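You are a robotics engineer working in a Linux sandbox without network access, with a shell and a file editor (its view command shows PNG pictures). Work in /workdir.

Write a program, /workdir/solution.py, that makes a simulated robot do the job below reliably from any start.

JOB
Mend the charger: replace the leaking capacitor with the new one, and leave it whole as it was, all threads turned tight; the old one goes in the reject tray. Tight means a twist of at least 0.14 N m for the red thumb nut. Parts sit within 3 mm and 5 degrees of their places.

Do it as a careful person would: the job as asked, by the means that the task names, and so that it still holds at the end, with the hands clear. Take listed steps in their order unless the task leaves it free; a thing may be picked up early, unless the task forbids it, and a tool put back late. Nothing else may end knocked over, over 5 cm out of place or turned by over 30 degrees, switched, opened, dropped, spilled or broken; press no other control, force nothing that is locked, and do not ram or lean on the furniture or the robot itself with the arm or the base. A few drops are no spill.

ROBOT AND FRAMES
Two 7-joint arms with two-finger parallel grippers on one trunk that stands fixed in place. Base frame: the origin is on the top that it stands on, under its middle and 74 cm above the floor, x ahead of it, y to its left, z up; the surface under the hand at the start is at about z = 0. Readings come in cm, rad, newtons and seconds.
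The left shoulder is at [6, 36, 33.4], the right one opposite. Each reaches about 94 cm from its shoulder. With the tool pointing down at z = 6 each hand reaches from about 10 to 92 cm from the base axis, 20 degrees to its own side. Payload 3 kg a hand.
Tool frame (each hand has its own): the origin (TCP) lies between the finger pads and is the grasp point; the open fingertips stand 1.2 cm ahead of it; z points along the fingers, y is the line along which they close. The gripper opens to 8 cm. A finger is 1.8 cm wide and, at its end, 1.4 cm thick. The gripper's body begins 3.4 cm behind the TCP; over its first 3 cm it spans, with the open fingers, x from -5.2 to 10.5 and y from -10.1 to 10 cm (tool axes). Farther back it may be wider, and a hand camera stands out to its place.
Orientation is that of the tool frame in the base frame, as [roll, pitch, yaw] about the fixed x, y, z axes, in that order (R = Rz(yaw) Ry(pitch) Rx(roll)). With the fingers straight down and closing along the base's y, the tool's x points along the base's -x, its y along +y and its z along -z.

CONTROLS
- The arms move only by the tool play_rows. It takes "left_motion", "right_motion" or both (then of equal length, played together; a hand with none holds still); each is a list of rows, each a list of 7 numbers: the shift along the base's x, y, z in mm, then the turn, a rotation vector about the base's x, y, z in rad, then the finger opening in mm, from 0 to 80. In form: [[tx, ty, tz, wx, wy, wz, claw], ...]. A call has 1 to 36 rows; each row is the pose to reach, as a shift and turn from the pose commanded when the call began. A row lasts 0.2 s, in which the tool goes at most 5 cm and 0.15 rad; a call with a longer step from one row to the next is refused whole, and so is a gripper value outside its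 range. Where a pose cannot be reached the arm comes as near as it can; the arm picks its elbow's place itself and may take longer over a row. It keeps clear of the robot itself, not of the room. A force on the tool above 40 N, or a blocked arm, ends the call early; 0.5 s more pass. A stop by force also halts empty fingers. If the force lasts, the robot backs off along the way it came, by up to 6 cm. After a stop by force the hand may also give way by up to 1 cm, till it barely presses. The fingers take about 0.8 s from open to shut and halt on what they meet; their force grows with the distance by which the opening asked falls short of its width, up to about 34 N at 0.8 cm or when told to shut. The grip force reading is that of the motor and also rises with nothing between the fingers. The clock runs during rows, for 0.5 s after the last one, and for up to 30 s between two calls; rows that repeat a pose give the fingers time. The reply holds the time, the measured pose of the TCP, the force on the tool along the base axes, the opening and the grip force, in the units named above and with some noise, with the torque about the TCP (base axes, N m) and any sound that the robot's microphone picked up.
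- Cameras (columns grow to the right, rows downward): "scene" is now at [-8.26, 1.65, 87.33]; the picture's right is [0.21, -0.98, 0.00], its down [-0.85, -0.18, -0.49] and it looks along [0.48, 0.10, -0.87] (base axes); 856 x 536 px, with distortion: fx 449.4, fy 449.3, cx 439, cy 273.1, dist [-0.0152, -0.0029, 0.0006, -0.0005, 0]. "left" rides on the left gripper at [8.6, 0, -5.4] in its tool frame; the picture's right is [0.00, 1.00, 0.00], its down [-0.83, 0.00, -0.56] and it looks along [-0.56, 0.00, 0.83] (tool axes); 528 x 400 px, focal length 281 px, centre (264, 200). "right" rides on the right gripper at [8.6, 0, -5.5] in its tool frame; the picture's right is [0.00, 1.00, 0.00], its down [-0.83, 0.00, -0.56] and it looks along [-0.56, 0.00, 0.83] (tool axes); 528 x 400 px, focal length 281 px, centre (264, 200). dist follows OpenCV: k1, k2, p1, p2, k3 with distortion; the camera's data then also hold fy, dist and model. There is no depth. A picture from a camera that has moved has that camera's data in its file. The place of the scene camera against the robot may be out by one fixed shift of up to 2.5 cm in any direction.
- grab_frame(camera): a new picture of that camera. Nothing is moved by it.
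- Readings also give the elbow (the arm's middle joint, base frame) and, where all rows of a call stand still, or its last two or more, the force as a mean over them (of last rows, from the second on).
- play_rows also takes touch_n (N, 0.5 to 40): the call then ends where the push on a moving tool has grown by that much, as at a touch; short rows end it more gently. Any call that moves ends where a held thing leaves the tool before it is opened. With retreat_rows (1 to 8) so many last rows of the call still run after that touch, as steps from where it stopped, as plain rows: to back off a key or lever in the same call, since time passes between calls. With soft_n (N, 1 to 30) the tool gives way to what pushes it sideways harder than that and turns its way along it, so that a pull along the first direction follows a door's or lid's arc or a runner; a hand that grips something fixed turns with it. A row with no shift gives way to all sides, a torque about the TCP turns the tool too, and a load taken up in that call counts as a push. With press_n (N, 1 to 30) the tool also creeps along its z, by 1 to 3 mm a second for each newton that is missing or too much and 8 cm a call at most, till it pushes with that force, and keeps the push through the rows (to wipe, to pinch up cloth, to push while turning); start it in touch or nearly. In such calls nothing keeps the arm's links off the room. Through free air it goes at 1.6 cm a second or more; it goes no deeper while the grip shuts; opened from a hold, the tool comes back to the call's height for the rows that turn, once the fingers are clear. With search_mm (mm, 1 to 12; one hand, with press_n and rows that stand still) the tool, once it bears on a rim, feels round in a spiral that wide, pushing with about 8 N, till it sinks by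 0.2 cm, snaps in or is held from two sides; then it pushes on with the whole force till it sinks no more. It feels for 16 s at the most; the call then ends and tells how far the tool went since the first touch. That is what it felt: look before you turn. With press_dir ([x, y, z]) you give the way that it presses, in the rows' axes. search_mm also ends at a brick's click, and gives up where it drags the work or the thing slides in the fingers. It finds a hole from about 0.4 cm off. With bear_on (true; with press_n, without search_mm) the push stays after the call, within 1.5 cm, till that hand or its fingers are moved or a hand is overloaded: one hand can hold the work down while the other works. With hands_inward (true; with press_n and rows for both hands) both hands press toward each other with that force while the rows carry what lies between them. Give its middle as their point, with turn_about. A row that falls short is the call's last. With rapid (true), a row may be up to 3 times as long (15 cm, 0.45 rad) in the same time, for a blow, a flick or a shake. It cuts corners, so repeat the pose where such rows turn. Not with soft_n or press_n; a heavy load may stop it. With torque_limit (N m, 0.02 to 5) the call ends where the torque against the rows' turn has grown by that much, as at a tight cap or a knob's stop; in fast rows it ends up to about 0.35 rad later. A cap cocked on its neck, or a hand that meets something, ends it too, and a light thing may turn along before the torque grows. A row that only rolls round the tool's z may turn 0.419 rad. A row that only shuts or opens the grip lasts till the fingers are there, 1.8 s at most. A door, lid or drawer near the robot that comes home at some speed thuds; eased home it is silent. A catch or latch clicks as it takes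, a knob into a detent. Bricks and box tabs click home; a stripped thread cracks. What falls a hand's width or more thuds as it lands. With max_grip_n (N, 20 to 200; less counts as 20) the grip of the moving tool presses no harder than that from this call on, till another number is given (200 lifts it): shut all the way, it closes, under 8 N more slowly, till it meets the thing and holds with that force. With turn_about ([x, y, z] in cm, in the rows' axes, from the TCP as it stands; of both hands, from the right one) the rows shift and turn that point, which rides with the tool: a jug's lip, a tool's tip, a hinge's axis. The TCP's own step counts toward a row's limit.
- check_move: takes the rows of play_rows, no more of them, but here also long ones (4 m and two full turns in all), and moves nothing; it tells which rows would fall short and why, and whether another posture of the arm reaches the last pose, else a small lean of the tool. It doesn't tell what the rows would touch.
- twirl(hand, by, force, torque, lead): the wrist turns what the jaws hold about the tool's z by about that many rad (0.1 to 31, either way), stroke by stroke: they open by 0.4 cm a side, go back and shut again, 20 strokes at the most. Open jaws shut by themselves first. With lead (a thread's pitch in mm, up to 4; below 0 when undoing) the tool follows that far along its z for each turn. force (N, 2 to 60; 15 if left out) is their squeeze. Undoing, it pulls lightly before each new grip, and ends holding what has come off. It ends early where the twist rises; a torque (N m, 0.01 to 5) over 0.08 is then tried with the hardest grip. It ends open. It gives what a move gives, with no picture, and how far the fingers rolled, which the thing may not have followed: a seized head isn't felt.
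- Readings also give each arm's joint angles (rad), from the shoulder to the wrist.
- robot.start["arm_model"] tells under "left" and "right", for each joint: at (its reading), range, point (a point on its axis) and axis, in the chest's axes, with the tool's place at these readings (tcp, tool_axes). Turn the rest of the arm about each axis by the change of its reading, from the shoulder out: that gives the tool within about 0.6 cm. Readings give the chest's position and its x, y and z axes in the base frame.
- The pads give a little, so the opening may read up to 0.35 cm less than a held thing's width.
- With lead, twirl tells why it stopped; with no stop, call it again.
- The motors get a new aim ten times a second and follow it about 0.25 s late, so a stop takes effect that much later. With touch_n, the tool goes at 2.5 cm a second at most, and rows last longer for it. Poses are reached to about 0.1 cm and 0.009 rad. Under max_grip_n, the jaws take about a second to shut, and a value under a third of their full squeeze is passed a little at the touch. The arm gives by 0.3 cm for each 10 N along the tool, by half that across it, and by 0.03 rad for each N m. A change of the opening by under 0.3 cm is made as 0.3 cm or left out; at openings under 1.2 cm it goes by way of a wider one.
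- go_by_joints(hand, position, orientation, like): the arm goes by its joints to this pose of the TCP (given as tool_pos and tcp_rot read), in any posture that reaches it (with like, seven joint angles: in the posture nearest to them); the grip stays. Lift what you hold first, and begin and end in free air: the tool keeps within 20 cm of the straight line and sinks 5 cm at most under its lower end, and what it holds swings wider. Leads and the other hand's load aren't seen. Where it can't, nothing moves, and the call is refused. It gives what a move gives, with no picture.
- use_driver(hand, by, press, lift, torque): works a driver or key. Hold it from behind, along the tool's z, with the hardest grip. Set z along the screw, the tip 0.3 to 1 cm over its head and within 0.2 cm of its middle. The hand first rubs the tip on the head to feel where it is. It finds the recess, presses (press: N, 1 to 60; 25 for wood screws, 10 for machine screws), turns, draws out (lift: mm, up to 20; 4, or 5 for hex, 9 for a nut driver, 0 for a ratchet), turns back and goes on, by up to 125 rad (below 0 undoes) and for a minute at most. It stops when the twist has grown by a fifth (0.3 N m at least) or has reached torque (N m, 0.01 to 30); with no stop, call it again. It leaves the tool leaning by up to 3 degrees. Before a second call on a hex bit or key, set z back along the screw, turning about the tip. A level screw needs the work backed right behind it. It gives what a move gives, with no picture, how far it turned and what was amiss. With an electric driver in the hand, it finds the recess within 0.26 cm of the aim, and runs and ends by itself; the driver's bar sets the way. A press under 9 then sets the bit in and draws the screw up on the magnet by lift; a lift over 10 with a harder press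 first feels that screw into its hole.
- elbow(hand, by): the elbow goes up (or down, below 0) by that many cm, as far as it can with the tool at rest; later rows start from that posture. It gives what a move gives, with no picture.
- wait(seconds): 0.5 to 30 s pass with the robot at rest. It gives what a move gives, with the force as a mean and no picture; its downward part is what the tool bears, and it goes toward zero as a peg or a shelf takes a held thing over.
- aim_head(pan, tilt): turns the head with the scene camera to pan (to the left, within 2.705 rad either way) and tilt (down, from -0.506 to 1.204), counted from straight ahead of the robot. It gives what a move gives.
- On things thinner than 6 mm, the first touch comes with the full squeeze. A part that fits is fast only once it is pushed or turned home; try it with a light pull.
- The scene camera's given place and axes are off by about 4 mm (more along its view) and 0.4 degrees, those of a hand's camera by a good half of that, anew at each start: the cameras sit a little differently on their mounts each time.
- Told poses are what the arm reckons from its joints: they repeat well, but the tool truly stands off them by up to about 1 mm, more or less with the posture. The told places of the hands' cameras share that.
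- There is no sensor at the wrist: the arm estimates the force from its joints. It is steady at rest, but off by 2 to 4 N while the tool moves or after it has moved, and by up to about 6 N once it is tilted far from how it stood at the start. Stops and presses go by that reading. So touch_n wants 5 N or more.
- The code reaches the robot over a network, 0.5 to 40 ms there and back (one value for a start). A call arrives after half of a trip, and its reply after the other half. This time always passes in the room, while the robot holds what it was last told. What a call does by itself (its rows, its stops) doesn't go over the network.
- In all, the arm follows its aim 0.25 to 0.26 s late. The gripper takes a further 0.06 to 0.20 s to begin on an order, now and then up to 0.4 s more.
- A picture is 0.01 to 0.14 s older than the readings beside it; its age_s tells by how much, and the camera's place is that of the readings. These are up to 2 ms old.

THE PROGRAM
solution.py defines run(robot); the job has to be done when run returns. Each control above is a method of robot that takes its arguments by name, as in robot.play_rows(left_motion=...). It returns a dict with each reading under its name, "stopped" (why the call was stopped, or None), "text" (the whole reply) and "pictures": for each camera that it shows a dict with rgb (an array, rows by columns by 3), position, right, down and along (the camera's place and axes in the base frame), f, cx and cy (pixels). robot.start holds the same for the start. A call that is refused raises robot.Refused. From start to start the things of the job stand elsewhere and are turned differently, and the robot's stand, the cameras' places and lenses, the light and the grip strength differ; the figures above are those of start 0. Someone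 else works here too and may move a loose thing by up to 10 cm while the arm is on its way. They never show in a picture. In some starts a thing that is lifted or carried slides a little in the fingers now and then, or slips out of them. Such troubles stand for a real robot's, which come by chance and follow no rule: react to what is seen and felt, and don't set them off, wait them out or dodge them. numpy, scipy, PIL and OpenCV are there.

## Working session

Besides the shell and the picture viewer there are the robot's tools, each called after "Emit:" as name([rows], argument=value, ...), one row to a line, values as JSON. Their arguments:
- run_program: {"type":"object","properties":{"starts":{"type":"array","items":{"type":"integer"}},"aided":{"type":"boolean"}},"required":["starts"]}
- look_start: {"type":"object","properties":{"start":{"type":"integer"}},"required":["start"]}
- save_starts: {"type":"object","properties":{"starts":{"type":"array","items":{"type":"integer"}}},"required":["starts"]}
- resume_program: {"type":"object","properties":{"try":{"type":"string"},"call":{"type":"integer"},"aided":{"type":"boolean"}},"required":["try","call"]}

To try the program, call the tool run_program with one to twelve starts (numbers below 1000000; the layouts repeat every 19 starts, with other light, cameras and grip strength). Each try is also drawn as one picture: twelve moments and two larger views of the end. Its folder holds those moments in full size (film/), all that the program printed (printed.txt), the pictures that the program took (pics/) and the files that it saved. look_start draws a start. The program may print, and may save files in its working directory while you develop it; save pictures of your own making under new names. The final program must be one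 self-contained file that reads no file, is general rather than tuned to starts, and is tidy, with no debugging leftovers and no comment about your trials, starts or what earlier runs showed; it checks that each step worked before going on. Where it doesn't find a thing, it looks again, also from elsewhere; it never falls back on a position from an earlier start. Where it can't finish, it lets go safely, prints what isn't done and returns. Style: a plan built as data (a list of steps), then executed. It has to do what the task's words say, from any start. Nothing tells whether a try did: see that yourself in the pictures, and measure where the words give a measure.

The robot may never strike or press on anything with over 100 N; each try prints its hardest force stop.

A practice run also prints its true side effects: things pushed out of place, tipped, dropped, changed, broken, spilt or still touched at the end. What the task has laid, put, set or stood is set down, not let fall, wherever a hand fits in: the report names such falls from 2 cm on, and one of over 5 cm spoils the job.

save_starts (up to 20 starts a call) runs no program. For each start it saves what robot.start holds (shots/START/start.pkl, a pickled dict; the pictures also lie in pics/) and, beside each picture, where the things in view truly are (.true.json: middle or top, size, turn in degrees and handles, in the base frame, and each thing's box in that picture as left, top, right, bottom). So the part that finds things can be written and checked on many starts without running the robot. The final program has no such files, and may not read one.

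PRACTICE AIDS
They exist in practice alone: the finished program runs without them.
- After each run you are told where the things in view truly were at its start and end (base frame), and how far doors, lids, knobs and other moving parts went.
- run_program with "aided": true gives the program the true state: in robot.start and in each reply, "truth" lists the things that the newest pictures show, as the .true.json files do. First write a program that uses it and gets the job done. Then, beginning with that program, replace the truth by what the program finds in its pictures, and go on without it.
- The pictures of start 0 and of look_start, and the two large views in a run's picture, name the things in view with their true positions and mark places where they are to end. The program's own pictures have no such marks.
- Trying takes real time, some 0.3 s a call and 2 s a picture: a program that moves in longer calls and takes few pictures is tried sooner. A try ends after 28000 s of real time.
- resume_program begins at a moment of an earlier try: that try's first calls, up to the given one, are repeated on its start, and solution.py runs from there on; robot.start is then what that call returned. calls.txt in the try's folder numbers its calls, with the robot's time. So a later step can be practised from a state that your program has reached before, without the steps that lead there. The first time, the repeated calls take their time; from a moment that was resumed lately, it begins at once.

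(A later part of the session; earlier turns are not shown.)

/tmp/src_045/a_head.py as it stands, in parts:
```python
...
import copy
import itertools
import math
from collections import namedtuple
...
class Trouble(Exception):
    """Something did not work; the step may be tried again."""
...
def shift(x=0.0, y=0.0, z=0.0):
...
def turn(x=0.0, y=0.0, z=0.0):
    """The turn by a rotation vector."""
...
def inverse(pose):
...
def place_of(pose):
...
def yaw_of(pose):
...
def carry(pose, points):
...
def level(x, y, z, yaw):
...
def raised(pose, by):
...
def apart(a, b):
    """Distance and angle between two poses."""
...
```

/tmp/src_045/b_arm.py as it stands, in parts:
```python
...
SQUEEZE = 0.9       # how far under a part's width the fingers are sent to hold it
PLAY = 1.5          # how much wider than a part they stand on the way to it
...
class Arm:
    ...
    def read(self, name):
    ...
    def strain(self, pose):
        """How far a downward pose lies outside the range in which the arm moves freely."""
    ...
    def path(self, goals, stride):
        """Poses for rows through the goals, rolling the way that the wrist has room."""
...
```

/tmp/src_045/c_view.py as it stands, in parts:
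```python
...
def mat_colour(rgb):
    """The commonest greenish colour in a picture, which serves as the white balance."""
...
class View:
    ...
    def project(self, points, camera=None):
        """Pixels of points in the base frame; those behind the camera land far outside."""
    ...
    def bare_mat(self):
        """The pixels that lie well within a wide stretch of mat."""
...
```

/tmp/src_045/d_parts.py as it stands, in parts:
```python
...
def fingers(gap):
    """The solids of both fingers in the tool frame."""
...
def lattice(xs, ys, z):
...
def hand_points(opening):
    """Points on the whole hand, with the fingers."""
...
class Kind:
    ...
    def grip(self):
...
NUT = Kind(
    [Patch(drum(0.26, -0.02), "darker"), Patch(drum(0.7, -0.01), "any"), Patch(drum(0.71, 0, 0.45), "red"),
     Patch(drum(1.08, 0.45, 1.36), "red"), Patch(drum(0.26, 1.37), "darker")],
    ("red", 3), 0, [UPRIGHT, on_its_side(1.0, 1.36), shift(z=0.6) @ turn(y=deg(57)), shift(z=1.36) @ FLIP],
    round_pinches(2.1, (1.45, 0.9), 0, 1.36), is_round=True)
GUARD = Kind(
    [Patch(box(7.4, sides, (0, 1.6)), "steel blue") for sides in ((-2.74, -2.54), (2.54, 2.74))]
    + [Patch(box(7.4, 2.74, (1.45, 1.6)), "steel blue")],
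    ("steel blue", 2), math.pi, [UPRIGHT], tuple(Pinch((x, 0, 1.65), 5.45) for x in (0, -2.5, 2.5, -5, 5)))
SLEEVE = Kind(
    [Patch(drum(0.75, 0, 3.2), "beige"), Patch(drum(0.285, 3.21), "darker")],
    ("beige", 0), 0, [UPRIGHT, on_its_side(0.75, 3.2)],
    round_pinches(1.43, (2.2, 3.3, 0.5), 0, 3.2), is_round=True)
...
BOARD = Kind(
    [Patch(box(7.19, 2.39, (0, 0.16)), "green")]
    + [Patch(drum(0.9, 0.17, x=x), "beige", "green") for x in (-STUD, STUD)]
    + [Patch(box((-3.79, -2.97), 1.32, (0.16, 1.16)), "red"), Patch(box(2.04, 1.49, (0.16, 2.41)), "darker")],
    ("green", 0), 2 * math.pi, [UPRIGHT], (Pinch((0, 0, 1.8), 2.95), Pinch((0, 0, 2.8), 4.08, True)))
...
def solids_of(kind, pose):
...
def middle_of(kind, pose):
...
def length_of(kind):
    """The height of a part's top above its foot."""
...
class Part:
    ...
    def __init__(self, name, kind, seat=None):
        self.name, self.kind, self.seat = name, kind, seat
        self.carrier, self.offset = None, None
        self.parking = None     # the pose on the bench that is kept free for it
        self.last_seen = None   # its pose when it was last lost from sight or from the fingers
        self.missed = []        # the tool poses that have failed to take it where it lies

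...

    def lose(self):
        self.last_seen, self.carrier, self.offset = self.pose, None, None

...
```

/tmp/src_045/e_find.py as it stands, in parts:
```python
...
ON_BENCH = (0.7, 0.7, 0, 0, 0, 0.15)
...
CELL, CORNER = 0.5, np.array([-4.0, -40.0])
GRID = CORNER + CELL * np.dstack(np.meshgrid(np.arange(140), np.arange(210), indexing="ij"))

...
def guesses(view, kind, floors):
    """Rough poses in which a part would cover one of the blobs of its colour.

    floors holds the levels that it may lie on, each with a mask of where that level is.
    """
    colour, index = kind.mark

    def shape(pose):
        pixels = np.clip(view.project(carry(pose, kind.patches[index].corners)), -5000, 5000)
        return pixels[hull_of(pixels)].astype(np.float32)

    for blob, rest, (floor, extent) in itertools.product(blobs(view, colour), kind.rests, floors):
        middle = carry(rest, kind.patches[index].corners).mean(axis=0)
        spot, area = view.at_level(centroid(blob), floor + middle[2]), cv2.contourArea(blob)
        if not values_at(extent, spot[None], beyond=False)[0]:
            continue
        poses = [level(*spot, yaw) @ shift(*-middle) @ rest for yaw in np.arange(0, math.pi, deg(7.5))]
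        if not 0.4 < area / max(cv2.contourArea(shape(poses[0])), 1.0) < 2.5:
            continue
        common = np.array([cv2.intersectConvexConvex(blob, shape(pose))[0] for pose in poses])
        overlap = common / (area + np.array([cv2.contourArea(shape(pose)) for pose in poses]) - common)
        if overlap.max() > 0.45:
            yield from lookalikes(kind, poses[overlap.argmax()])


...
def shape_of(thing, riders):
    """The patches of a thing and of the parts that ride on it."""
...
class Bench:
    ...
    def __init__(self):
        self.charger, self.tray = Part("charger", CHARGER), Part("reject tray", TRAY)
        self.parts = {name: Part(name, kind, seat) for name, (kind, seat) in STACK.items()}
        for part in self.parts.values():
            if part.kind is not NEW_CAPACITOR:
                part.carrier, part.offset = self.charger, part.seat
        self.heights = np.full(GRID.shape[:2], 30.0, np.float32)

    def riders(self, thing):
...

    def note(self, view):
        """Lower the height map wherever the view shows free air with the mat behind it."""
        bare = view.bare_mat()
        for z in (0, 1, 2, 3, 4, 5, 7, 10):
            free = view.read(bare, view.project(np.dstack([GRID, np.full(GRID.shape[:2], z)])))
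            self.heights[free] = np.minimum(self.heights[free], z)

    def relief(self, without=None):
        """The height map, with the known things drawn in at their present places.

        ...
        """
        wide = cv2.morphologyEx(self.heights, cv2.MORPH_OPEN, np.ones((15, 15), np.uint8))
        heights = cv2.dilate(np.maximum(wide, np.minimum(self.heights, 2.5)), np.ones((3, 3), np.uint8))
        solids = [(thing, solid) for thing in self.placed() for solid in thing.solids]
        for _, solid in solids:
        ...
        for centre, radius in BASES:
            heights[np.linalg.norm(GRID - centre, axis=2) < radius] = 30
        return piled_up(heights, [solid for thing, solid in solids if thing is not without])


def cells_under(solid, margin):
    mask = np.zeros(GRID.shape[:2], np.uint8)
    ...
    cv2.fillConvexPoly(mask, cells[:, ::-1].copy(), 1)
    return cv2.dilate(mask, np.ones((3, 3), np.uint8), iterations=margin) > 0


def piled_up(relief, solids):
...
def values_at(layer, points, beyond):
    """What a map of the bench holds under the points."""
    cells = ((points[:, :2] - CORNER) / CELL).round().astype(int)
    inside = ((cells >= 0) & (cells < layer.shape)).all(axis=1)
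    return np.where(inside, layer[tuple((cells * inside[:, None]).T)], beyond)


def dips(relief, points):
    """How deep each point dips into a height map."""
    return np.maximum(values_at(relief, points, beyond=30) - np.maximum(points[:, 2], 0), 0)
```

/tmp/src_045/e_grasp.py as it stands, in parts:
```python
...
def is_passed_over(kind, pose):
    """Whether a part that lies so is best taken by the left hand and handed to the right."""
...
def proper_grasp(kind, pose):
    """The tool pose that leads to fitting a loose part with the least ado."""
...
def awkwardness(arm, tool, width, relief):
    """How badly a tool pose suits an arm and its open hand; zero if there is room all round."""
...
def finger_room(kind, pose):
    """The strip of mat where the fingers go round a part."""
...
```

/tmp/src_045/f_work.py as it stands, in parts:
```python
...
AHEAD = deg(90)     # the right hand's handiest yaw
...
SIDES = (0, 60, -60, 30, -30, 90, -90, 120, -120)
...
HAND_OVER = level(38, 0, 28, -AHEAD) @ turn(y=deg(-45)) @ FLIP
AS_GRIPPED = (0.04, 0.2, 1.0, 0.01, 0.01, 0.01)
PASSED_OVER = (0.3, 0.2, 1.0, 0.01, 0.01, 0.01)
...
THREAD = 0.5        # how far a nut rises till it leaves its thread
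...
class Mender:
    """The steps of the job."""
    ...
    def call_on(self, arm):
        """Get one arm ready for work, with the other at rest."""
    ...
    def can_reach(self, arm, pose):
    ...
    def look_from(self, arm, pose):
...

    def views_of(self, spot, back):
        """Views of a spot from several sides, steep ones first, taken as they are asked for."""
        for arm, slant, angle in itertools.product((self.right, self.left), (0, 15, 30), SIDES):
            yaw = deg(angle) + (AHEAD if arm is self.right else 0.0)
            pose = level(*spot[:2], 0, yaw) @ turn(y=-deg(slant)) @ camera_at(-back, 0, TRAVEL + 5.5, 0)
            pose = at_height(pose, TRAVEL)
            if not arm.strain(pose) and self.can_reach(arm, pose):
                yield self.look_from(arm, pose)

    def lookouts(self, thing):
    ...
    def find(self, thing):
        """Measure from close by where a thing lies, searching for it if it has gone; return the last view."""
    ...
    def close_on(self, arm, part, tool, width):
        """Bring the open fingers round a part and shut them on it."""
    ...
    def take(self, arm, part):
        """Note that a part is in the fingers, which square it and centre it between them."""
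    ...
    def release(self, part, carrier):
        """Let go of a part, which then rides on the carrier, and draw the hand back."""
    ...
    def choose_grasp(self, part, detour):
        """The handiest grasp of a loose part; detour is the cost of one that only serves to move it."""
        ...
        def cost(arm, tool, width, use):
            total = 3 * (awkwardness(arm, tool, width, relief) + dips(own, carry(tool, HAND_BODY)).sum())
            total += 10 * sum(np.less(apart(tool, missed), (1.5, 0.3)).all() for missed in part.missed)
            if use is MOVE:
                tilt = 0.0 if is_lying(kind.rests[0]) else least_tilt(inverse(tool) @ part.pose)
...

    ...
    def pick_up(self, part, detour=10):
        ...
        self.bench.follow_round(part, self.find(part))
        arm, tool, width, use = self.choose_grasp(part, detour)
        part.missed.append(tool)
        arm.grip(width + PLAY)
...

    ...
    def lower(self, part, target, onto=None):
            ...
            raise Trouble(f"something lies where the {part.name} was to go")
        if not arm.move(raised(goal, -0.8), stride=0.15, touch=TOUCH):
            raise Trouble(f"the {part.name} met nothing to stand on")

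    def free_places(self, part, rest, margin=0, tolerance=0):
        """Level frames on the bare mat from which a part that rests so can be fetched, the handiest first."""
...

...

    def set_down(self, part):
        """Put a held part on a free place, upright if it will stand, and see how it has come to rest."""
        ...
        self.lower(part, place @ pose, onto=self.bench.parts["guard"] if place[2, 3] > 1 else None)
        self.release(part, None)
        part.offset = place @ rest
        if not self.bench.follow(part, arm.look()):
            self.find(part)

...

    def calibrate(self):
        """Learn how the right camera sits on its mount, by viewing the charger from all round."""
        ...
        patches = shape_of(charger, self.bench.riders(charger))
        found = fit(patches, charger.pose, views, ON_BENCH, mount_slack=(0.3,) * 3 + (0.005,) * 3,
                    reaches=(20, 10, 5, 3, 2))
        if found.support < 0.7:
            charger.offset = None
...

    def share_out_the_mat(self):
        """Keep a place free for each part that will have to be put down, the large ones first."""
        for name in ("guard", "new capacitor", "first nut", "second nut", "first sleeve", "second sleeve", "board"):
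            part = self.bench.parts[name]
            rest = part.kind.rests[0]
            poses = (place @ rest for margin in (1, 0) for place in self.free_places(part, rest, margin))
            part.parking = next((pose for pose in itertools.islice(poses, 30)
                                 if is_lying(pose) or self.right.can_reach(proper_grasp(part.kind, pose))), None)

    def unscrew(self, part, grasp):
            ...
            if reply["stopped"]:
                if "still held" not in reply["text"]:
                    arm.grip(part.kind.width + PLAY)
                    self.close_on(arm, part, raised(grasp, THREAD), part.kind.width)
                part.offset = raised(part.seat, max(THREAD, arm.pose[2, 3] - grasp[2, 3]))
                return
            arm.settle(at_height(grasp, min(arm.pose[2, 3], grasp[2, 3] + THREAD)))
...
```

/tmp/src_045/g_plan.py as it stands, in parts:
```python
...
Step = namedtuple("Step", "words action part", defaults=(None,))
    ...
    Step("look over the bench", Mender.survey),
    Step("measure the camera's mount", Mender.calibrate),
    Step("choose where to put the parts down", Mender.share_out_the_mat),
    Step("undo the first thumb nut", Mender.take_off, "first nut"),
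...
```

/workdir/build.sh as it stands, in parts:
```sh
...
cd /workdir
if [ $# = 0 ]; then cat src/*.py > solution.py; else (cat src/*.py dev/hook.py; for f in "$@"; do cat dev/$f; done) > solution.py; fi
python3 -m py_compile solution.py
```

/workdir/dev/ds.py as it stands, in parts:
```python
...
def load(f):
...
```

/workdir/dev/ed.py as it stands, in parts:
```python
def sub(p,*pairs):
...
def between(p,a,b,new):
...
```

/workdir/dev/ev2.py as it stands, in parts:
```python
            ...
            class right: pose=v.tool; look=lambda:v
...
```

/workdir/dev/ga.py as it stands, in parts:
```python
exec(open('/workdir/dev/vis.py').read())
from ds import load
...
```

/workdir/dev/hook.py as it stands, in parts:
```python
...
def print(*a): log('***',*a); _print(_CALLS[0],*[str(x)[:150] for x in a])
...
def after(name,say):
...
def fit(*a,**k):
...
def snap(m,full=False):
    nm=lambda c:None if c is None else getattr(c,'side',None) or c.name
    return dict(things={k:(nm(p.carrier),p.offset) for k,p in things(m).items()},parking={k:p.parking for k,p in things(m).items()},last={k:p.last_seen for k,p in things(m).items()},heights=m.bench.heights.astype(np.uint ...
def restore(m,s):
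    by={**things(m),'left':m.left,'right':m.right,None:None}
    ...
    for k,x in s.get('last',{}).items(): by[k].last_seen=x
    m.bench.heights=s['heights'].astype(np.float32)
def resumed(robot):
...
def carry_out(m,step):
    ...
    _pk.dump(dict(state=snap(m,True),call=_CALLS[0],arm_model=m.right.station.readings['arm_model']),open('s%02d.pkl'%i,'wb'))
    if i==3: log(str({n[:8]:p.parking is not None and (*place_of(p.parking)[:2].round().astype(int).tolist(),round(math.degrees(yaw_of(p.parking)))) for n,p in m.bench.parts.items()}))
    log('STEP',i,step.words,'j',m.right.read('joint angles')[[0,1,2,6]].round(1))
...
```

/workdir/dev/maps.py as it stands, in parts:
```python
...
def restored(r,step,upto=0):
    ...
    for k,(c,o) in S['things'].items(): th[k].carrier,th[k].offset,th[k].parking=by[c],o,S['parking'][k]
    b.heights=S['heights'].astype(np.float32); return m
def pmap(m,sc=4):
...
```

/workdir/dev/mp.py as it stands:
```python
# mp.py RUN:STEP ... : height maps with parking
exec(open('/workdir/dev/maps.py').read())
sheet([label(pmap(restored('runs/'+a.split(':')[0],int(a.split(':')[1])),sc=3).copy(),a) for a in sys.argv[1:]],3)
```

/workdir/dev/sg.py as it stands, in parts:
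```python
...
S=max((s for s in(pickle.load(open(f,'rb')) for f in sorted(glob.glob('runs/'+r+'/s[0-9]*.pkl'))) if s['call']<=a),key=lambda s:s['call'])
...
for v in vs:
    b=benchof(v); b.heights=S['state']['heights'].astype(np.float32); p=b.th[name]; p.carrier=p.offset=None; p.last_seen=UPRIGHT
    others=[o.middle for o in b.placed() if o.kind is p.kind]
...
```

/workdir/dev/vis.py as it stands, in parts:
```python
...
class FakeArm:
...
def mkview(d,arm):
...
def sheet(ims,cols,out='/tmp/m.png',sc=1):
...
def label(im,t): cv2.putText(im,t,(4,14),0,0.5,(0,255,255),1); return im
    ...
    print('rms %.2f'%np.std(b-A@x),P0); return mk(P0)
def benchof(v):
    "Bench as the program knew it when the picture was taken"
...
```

View /tmp/m.png

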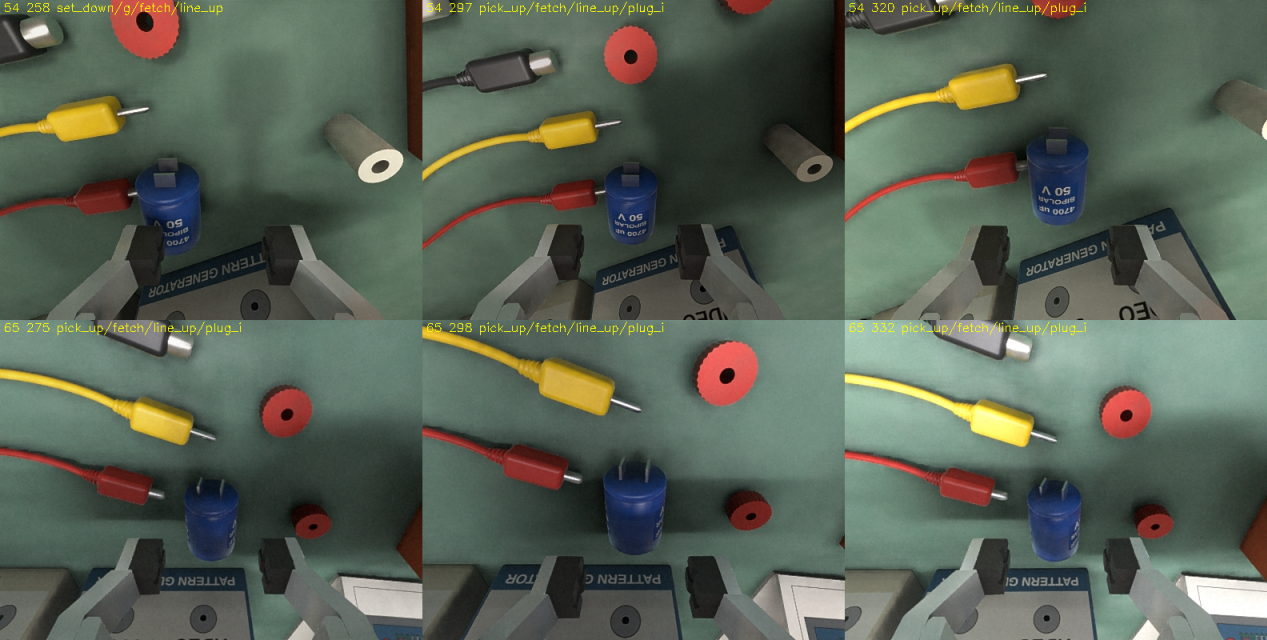

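```bash
cd /workdir
cat > /tmp/e2.py <<'EOF'
exec(open('/workdir/dev/ed.py').read())
sub('src/e_find.py',
('''GRID = CORNER''','''LEVELS = (0, 0.7, 1.4, 2.1, 3, 4, 5, 7, 10, 13)
GRID = CORNER'''),
('''        self.heights = np.full(GRID.shape[:2], 30.0, np.float32)
''','''        self.clear = np.zeros((len(LEVELS), *GRID.shape[:2]), bool)
'''),
('''        """Lower the height map wherever the view shows free air with the mat behind it."""
        bare = view.bare_mat()
        for z in (0, 1, 2, 3, 4, 5, 7, 10):
            free = view.read(bare, view.project(np.dstack([GRID, np.full(GRID.shape[:2], z)])))
            self.heights[free] = np.minimum(self.heights[free], z)
''','''        """Note at each level where the view shows free air with the mat behind it."""
        bare = view.bare_mat()
        for clear, z in zip(self.clear, LEVELS):
            clear |= view.read(bare, view.project(np.dstack([GRID, np.full(GRID.shape[:2], z)])))
'''),
('''        wide = cv2.morphologyEx(self.heights, cv2.MORPH_OPEN, np.ones((15, 15), np.uint8))
        heights = cv2.dilate(np.maximum(wide, np.minimum(self.heights, 2.5)), np.ones((3, 3), np.uint8))
''','''        free = self.clear[:-1] & self.clear[1:]
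        bounds = np.where(free.any(axis=0), np.take(LEVELS, free.argmax(axis=0)), 30.0)
        heights = grown(np.maximum(grown(grown(bounds, -7), 7), np.minimum(bounds, 2.5)), 1)
'''),
('''def cells_under(solid, margin):''','''def grown(layer, cells):
    """A map whose high parts have spread, or shrunk, by so many cells."""
    return (cv2.dilate if cells > 0 else cv2.erode)(layer, np.ones((2 * abs(cells) + 1,) * 2, np.uint8))


def cells_under(solid, margin):'''),
('''    return cv2.dilate(mask, np.ones((3, 3), np.uint8), iterations=margin) > 0''','''    return grown(mask, margin) > 0'''),
('''    cells = ((points[:, :2] - CORNER) / CELL).round().astype(int)
    inside = ((cells >= 0) & (cells < layer.shape)).all(axis=1)
    return np.where(inside, layer[tuple((cells * inside[:, None]).T)], beyond)
''','''    cells = ((points[..., :2] - CORNER) / CELL).round().astype(int)
    inside = ((cells >= 0) & (cells < layer.shape)).all(axis=-1)
    return np.where(inside, layer[cells[..., 0] * inside, cells[..., 1] * inside], beyond)
'''),
('''    return np.maximum(values_at(relief, points, beyond=30) - np.maximum(points[:, 2], 0), 0)
''','''    return np.maximum(values_at(relief, points, beyond=30) - np.maximum(points[..., 2], 0), 0)


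def crowding(relief, points):
    """The cost of a cloud of points, or of each of several, for coming near to the things in a height map."""
    return sum(weight * np.log1p(dips(grown(relief, cells), points).sum(axis=-1))
               for cells, weight in ((-1, 10.0), (0, 1.5), (1, 0.4), (3, 0.1)))
'''),
('''spot[None], beyond=False)[0]:''','''spot, beyond=False):'''),
('''    def note(self, view):''','''    def is_on_its_seat(self, part):
        """Whether a part that was lost has dropped back onto its studs."""
        x, y, z = part.middle - middle_of(part.kind, self.charger.pose @ part.seat)
        return part.kind in (NUT, SLEEVE) and math.hypot(x, y) < 0.5 and abs(z) < 1.5

    def note(self, view):'''))
between('src/f_work.py','    def free_places(','    def set_down(','''    def free_places(self, part, rest):
        """Level frames from which a part that rests so can be fetched, each with its cost, the cheapest first.

        For want of room on the mat, the board goes on the guard.
        """
        kind, charger, guard = part.kind, self.bench.charger, self.bench.parts["guard"]
        for_hand, for_part = self.bench.room_for(part)
        arm, yaw = (self.left, 0.0) if is_passed_over(kind, rest) else (self.right, AHEAD)
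        tool, area = proper_grasp(kind, rest), footprint(kind, rest)
        hand = carry(tool, hand_points(kind.width + PLAY))
        near = place_of(charger.pose @ shift(-12, 8) if part.parking is None else part.parking)
        free = (for_part == 0) & (GRID[..., 0] > 11) & (GRID[..., 0] < charger.pose[0, 3] + 11)
        spots = np.pad(GRID[::2, ::2][free[::2, ::2]], ((0, 0), (0, 1)))
        places = []
        for angle in np.radians(range(-90, 91, 15)):
            costs = 0.3 * abs(angle) + 0.03 * np.linalg.norm(spots - near, axis=1) + sum(
                crowding(relief, spots[:, None] + carry(turn(z=yaw + angle), points))
                for relief, points in ((for_hand, hand), (for_part, area)))
            places += [(cost, level(*spot, yaw + angle)) for cost, spot in zip(costs, spots) if cost < 60]
        if kind is BOARD and guard.is_loose:
            on_guard = raised(guard.pose, length_of(GUARD))
            places.append((1.5 + crowding(for_hand, carry(on_guard, hand)), on_guard))
        return cheapest_first(places, lambda place: 1.5 * arm.strain(place @ tool))

    def choose_place(self, part, pose, rest):
        """The best place where a held part can be let go in this pose."""
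        arm, relief, tool = part.carrier, self.bench.relief(), pose @ inverse(part.offset)

        def toll(place):
            return awkwardness(arm, place @ tool, arm.opening + SQUEEZE, grown(relief, -1)) + part.misgiving(place @ tool)

        for _, place in itertools.islice(cheapest_first(self.free_places(part, rest), toll), 60):
            if self.can_reach(arm, place @ tool):
                part.missed.append(place @ tool)
                return place
        raise Trouble(f"there is no room for the {part.name}")

''')
sub('src/e_find.py',
('''def grown(layer, cells):''','''    def room_for(self, part):
        """Height maps for the hand that puts a part down and fetches it again, and for the part itself.

        They also hold the places that are kept free. Parts from higher up in the charger lie there
        all that time; those from lower down come and go meanwhile, and need room for the fingers.
        """
        for_hand = for_part = self.relief(without=part)
        for other in self.parts.values():
            for pose in (other.parking, other.offset if other.is_loose else None):
                if other is not part and pose is not None:
                    solids, lower_by = solids_of(other.kind, pose), part.seat[2, 3] - other.seat[2, 3]
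                    for_hand = piled_up(for_hand, solids * int(lower_by <= 0))
                    for_part = piled_up(for_part, solids + [finger_room(other.kind, pose)] * int(lower_by >= 0))
        return for_hand, for_part


def grown(layer, cells):'''),
('''if thing is not without])


    def room_for''','''if thing is not without])

    def room_for'''))
open('src/e_grasp.py','a').write('''

def footprint(kind, pose):
    """Points all over the mat that a part covers, and a little beyond."""
    x, y = np.abs(np.vstack(solids_of(kind, pose))[:, :2]).max(axis=0) + 0.4
    return np.array(lattice(np.linspace(-x, x, int(2 * x) + 2), np.linspace(-y, y, int(2 * y) + 2), 0))


def cheapest_first(offers, toll):
    """Pairs of a cost and a choice, in the order of that cost plus a toll, which is worked out only as needed."""
    waiting = []
    for number, (cost, choice) in enumerate(sorted(offers, key=lambda offer: offer[0]) if isinstance(offers, list) else offers):
        while waiting and waiting[0][0] <= cost:
            yield heapq.heappop(waiting)[::2]
        heapq.heappush(waiting, (cost + toll(choice), number, choice))
    yield from (offer[::2] for offer in sorted(waiting))
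''')
sub('src/e_grasp.py',
('''    """Pairs of a cost and a choice, in the order of that cost plus a toll, which is worked out only as needed."""''','''    """Sorted pairs of a cost and a choice, sorted anew with a toll added, which is worked out only as needed."""'''),
('''enumerate(sorted(offers, key=lambda offer: offer[0]) if isinstance(offers, list) else offers):''','''enumerate(offers):'''))
sub('src/a_head.py',('import itertools\n','import heapq\nimport itertools\n'))
sub('src/d_parts.py',
('''        self.missed = []        # the tool poses that have failed to take it where it lies''','''        self.missed = []        # the tool poses that have failed to take it, or to put it down'''),
('''    def lose(self):''','''    def misgiving(self, tool):
        """The cost of a tool pose for being like those that have failed."""
        return 10 * sum(np.less(apart(tool, missed), (1.5, 0.3)).all() for missed in self.missed)

    def lose(self):'''))
sub('src/f_work.py',
('''        return cheapest_first(places, lambda''','''        return cheapest_first(sorted(places, key=lambda pair: pair[0]), lambda'''),
('''            total += 10 * sum(np.less(apart(tool, missed), (1.5, 0.3)).all() for missed in part.missed)
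''','''            total += part.misgiving(tool)
'''),
('''        self.release(part, None)
        part.offset = place @ rest
''','''        self.release(part, None)
        part.offset, part.missed = place @ rest, []
'''),
('''            poses = (place @ rest for margin in (1, 0) for place in self.free_places(part, rest, margin))
''','''            poses = (place @ rest for cost, place in self.free_places(part, rest) if cost < 15)
'''),
('''"second sleeve", "board"):
            part = self''','''"second sleeve"):
            part = self'''),
('''        """Keep a place free for each part that will have to be put down, the large ones first."""''','''        """Keep places free for the parts that will have to be put down; the board takes what is left."""'''),
('''                if "still held" not in reply["text"]:
                    arm.grip(part.kind.width + PLAY)
                    self.close_on(arm, part, raised(grasp, THREAD), part.kind.width)
                part.offset = raised(part.seat, max(THREAD, arm.pose[2, 3] - grasp[2, 3]))
''','''                part.offset = raised(part.seat, THREAD)
                if "still held" not in reply["text"]:
                    arm.grip(part.kind.width + PLAY)
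                    self.close_on(arm, part, raised(grasp, THREAD), part.kind.width)
'''),
('''raised(goal, -0.8), stride=0.15''','''raised(goal, -1.3), stride=0.15'''),
('''        arm, tool, width, use = self.choose_grasp(part, detour)
''','''        if self.bench.is_on_its_seat(part):
            part.carrier, part.offset = self.bench.charger, part.seat
            raise Trouble(f"the {part.name} has dropped onto its stud")
        arm, tool, width, use = self.choose_grasp(part, detour)
'''),
('''    def views_of(self, spot, back):
        """Views of a spot from several sides, steep ones first, taken as they are asked for."""
        for arm, slant, angle in itertools.product((self.right, self.left), (0, 15, 30), SIDES):
''','''    def views_of(self, spot, back, *arms):
        """Views of a spot from several sides, steep ones first, taken as they are asked for."""
        tall = grown(self.bench.relief(), -12)
        for arm, slant, angle in itertools.product(arms or (self.right, self.left), (0, 15, 30), SIDES):
'''),
('''            if not arm.strain(pose) and self.can_reach(arm, pose):
                yield self.look_from(arm, pose)
''','''            if not awkwardness(arm, pose, arm.gap, tall) and self.can_reach(arm, pose):
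                yield self.look_from(arm, pose)
'''),
('''    def calibrate(self):''','''    def calibrate_right(self):'''),
('''        found = fit(patches, charger.pose, views, ON_BENCH, mount_slack=(0.3,) * 3 + (0.005,) * 3,
                    reaches=(20, 10, 5, 3, 2))
''','''        found = fit(patches, charger.pose, views, ON_BENCH, mount_slack=MOUNTED, reaches=(20, 10, 5, 3, 2))
'''),
('''    def share_out_the_mat(self):''','''    def calibrate_left(self):
        """Learn the same of the left camera, by viewing the charger where the right one has found it."""
        charger = self.bench.charger
        self.find(charger)
        views = list(itertools.islice(self.views_of(charger.middle, 10.0, self.left), 3))
        patches = shape_of(charger, self.bench.riders(charger))
        found = views and fit(patches, charger.pose, views, MEASURED, mount_slack=MOUNTED, reaches=(20, 10, 5, 3, 2))
        if not found or found.support < 0.55:
            raise Trouble("the left camera does not see the charger")
        self.left.mount = found.mount

    def share_out_the_mat(self):'''),
('''        """Keep places free for the parts that will have to be put down; the board takes what is left."""
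''','''        """Keep places free for the parts that will have to be put down; the board takes what is left."""
        self.call_on(self.right)
'''),
('''AS_GRIPPED = ''','''MOUNTED = (0.3, 0.3, 0.3, 0.005, 0.005, 0.005)
MEASURED = (0.08, 0.08, 0.05, 0, 0, 0.005)
AS_GRIPPED = '''))
sub('src/g_plan.py',('''    Step("measure the camera's mount", Mender.calibrate),
''','''    Step("measure the right camera's mount", Mender.calibrate_right),
    Step("measure the left camera's mount", Mender.calibrate_left),
'''))
sub('dev/hook.py',("heights=m.bench.heights.astype(np.uint8) if full","heights=np.packbits(m.bench.clear) if full"),
("    m.bench.heights=s['heights'].astype(np.float32)","    set_heights(m.bench,s['heights'])"),
("def restore(m,s):","""def set_heights(b,h): b.clear=np.unpackbits(h).reshape(b.clear.shape)>0 if h.ndim==1 else np.array([h<=z for z in LEVELS])
after('calibrate_left',lambda m,r:'s%.2f L%s R%s'%(_T['sup'],m.left.mount*[1,1,1,57,57,57],m.right.mount*[1,1,1,57,57,57]))
def restore(m,s):"""),("if i==3: log","if i==4: log"))
sub('dev/vis.py',("def benchof(v):","def set_heights(b,h): b.clear=np.unpackbits(h).reshape(b.clear.shape)>0 if h.ndim==1 else np.array([h<=z for z in LEVELS])\ndef benchof(v):"))
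sub('dev/maps.py',("b.heights=S['heights'].astype(np.float32)","set_heights(b,S['heights'])"))
sub('dev/sg.py',("b.heights=S['state']['heights'].astype(np.float32)","set_heights(b,S['state']['heights'])"))
EOF
python3 /tmp/e2.py && ./build.sh full.py && cat > dev/pk.py <<'EOF'
# parking in all layouts, offline
exec(open('/workdir/dev/maps.py').read())
runs={}
for r in sorted(glob.glob('runs/03[35]_*')+glob.glob('runs/04[35]_*')):
    if os.path.exists(r+'/s03.pkl'): runs[int(r.split('start')[1])%19]=r
ims=[]
for lay,r in sorted(runs.items()):
    if len(sys.argv)>1 and str(lay) not in sys.argv[1:]: continue
    m=restored(r,2); b=m.bench; b.clear[:]=False; call=pickle.load(open(r+'/s02.pkl','rb'))['call']
    a=FakeArm()
    for f in sorted(glob.glob(r+'/v*.pkl')):
        d=load(f)
        if d['call']>call: break
        a.white=d['white'] if d['white'] is not None else mat_colour(d['pic']['rgb']); b.note(mkview(d,a))
    m.call_on=lambda arm:None; m.right.can_reach=m.left.can_reach=lambda t:True
    t0=time.time(); m.share_out_the_mat(); t1=time.time()-t0; out=[]
    for n in ('first nut','second nut','guard','first sleeve','second sleeve','board','new capacitor'):
        p=b.parts[n]; rest=p.kind.rests[0]; p.carrier=p.offset=None
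        c,place=next(m.free_places(p,rest)); p.offset=p.parking=place@rest
        out.append('%s %d,%d,%d%s c%.1f'%(n.split()[-1][:2],*place_of(place)[:2].round(),round(math.degrees(yaw_of(place))),'^'*int(place[2,3]>1),c))
    print(lay,' | '.join(out),'%.1fs'%t1); ims.append(label(pmap(m,sc=2).copy(),str(lay)))
sheet(ims,5)
EOF
python3 dev/pk.py
```

```text
0 nu 28,-9,90 c0.0 | nu 15,-8,90 c0.0 | gu 15,5,60 c0.2 | sl 16,17,90 c0.0 | sl 25,-14,90 c0.0 | bo 37,-14,15 c1.1 | ca 18,-15,0 c0.2 6.3s
1 nu 17,1,90 c0.6 | nu 25,0,135 c0.6 | gu 25,-14,15 c0.5 | sl 12,0,150 c0.7 | sl 25,-6,45 c0.5 | bo 25,-14,15^ c1.5 | ca 12,-12,-15 c0.9 3.4s
2 nu 19,1,90 c0.1 | nu 17,15,90 c0.0 | gu 13,-7,105 c0.1 | sl 32,-1,90 c0.2 | sl 33,-13,90 c0.0 | bo 23,24,105 c0.9 | ca 26,0,0 c0.3 6.6s
3 nu 12,-8,105 c0.3 | nu 32,-13,90 c0.8 | gu 20,-6,60 c0.6 | sl 25,-9,150 c1.0 | sl 14,-3,120 c0.7 | bo 20,-6,60^ c1.7 | ca 25,-16,0 c0.3 3.4s
4 nu 13,5,60 c0.7 | nu 22,5,120 c0.7 | gu 19,-10,165 c2.2 | sl 29,8,90 c0.4 | sl 18,6,15 c1.0 | bo 19,-10,165^ c1.5 | ca 30,-15,0 c2.8 3.6s
5 nu 27,-16,105 c0.1 | nu 21,-12,30 c0.9 | gu 15,1,180 c1.9 | sl 19,-4,90 c0.5 | sl 14,7,60 c0.5 | bo 15,1,180^ c1.7 | ca 14,-18,-90 c0.8 3.5s
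6 nu 12,11,90 c0.0 | nu 12,16,90 c0.0 | gu 21,-11,90 c0.3 | sl 23,0,90 c0.2 | sl 29,-12,90 c0.0 | bo 21,-11,90^ c1.5 | ca 12,-11,-15 c0.1 4.7s
7 nu 28,-7,90 c0.0 | nu 27,-12,90 c0.0 | gu 19,-3,90 c0.0 | sl 17,16,90 c0.0 | sl 34,-12,90 c0.0 | bo 23,24,105 c0.9 | ca 24,12,0 c0.4 6.4s
8 nu 22,-5,90 c0.0 | nu 20,9,90 c0.4 | gu 13,-7,105 c0.1 | sl 29,-6,90 c0.0 | sl 23,-10,90 c0.0 | bo 13,-7,105^ c1.5 | ca 12,6,-15 c0.5 5.2s
9 nu 25,-3,90 c0.0 | nu 33,-3,90 c0.0 | gu 13,9,90 c0.1 | sl 18,-3,90 c0.0 | sl 25,-8,90 c0.0 | bo 12,-8,105 c1.1 | ca 23,12,0 c0.1 6.8s
10 nu 21,-10,90 c0.0 | nu 12,7,75 c0.3 | gu 12,-8,105 c1.0 | sl 12,17,105 c0.1 | sl 26,-15,90 c0.0 | bo 12,-8,105^ c1.5 | ca 19,6,0 c0.6 4.6s
11 nu 17,17,90 c0.0 | nu 32,-14,90 c0.1 | gu 25,-3,90 c0.2 | sl 18,-2,135 c0.4 | sl 25,-14,90 c0.0 | bo 23,24,105 c0.9 | ca 17,-10,0 c0.1 6.1s
12 nu 15,13,90 c0.0 | nu 15,18,90 c0.0 | gu 22,8,90 c0.1 | sl 14,8,75 c0.1 | sl 28,-7,90 c0.0 | bo 13,-6,105 c0.6 | ca 21,-6,0 c0.1 6.5s
13 nu 12,8,75 c0.3 | nu 32,-4,90 c0.0 | gu 19,0,75 c0.3 | sl 23,11,75 c0.4 | sl 12,1,150 c0.3 | bo 19,0,75^ c1.5 | ca 26,-6,0 c0.3 4.7s
14 nu 26,-7,90 c0.0 | nu 18,-10,90 c0.0 | gu 18,12,90 c0.0 | sl 25,-12,90 c0.0 | sl 28,-17,90 c0.0 | bo 12,-8,105 c1.5 | ca 21,-18,0 c0.5 6.1s
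15 nu 27,-4,90 c0.0 | nu 27,-9,90 c0.0 | gu 14,10,90 c0.0 | sl 15,-8,90 c0.0 | sl 25,-14,90 c0.0 | bo 14,10,90^ c1.5 | ca 21,-5,0 c0.3 6.6s
16 nu 22,-10,90 c0.0 | nu 19,-1,165 c0.6 | gu 13,-8,105 c0.1 | sl 20,5,30 c0.8 | sl 15,12,60 c0.9 | bo 13,-8,105^ c1.5 | ca 29,-13,0 c0.1 3.4s
17 nu 27,-3,90 c0.2 | nu 14,-8,90 c0.0 | gu 13,10,90 c0.0 | sl 29,-15,90 c0.0 | sl 14,-3,120 c0.2 | bo 21,20,90 c0.9 | ca 20,-17,0 c0.4 6.3s
18 nu 20,-9,90 c0.0 | nu 12,9,90 c0.2 | gu 18,14,90 c0.3 | sl 27,-11,90 c0.0 | sl 36,-8,90 c0.0 | bo 13,-8,105 c0.8 | ca 20,-1,0 c0.1 6.6s
```

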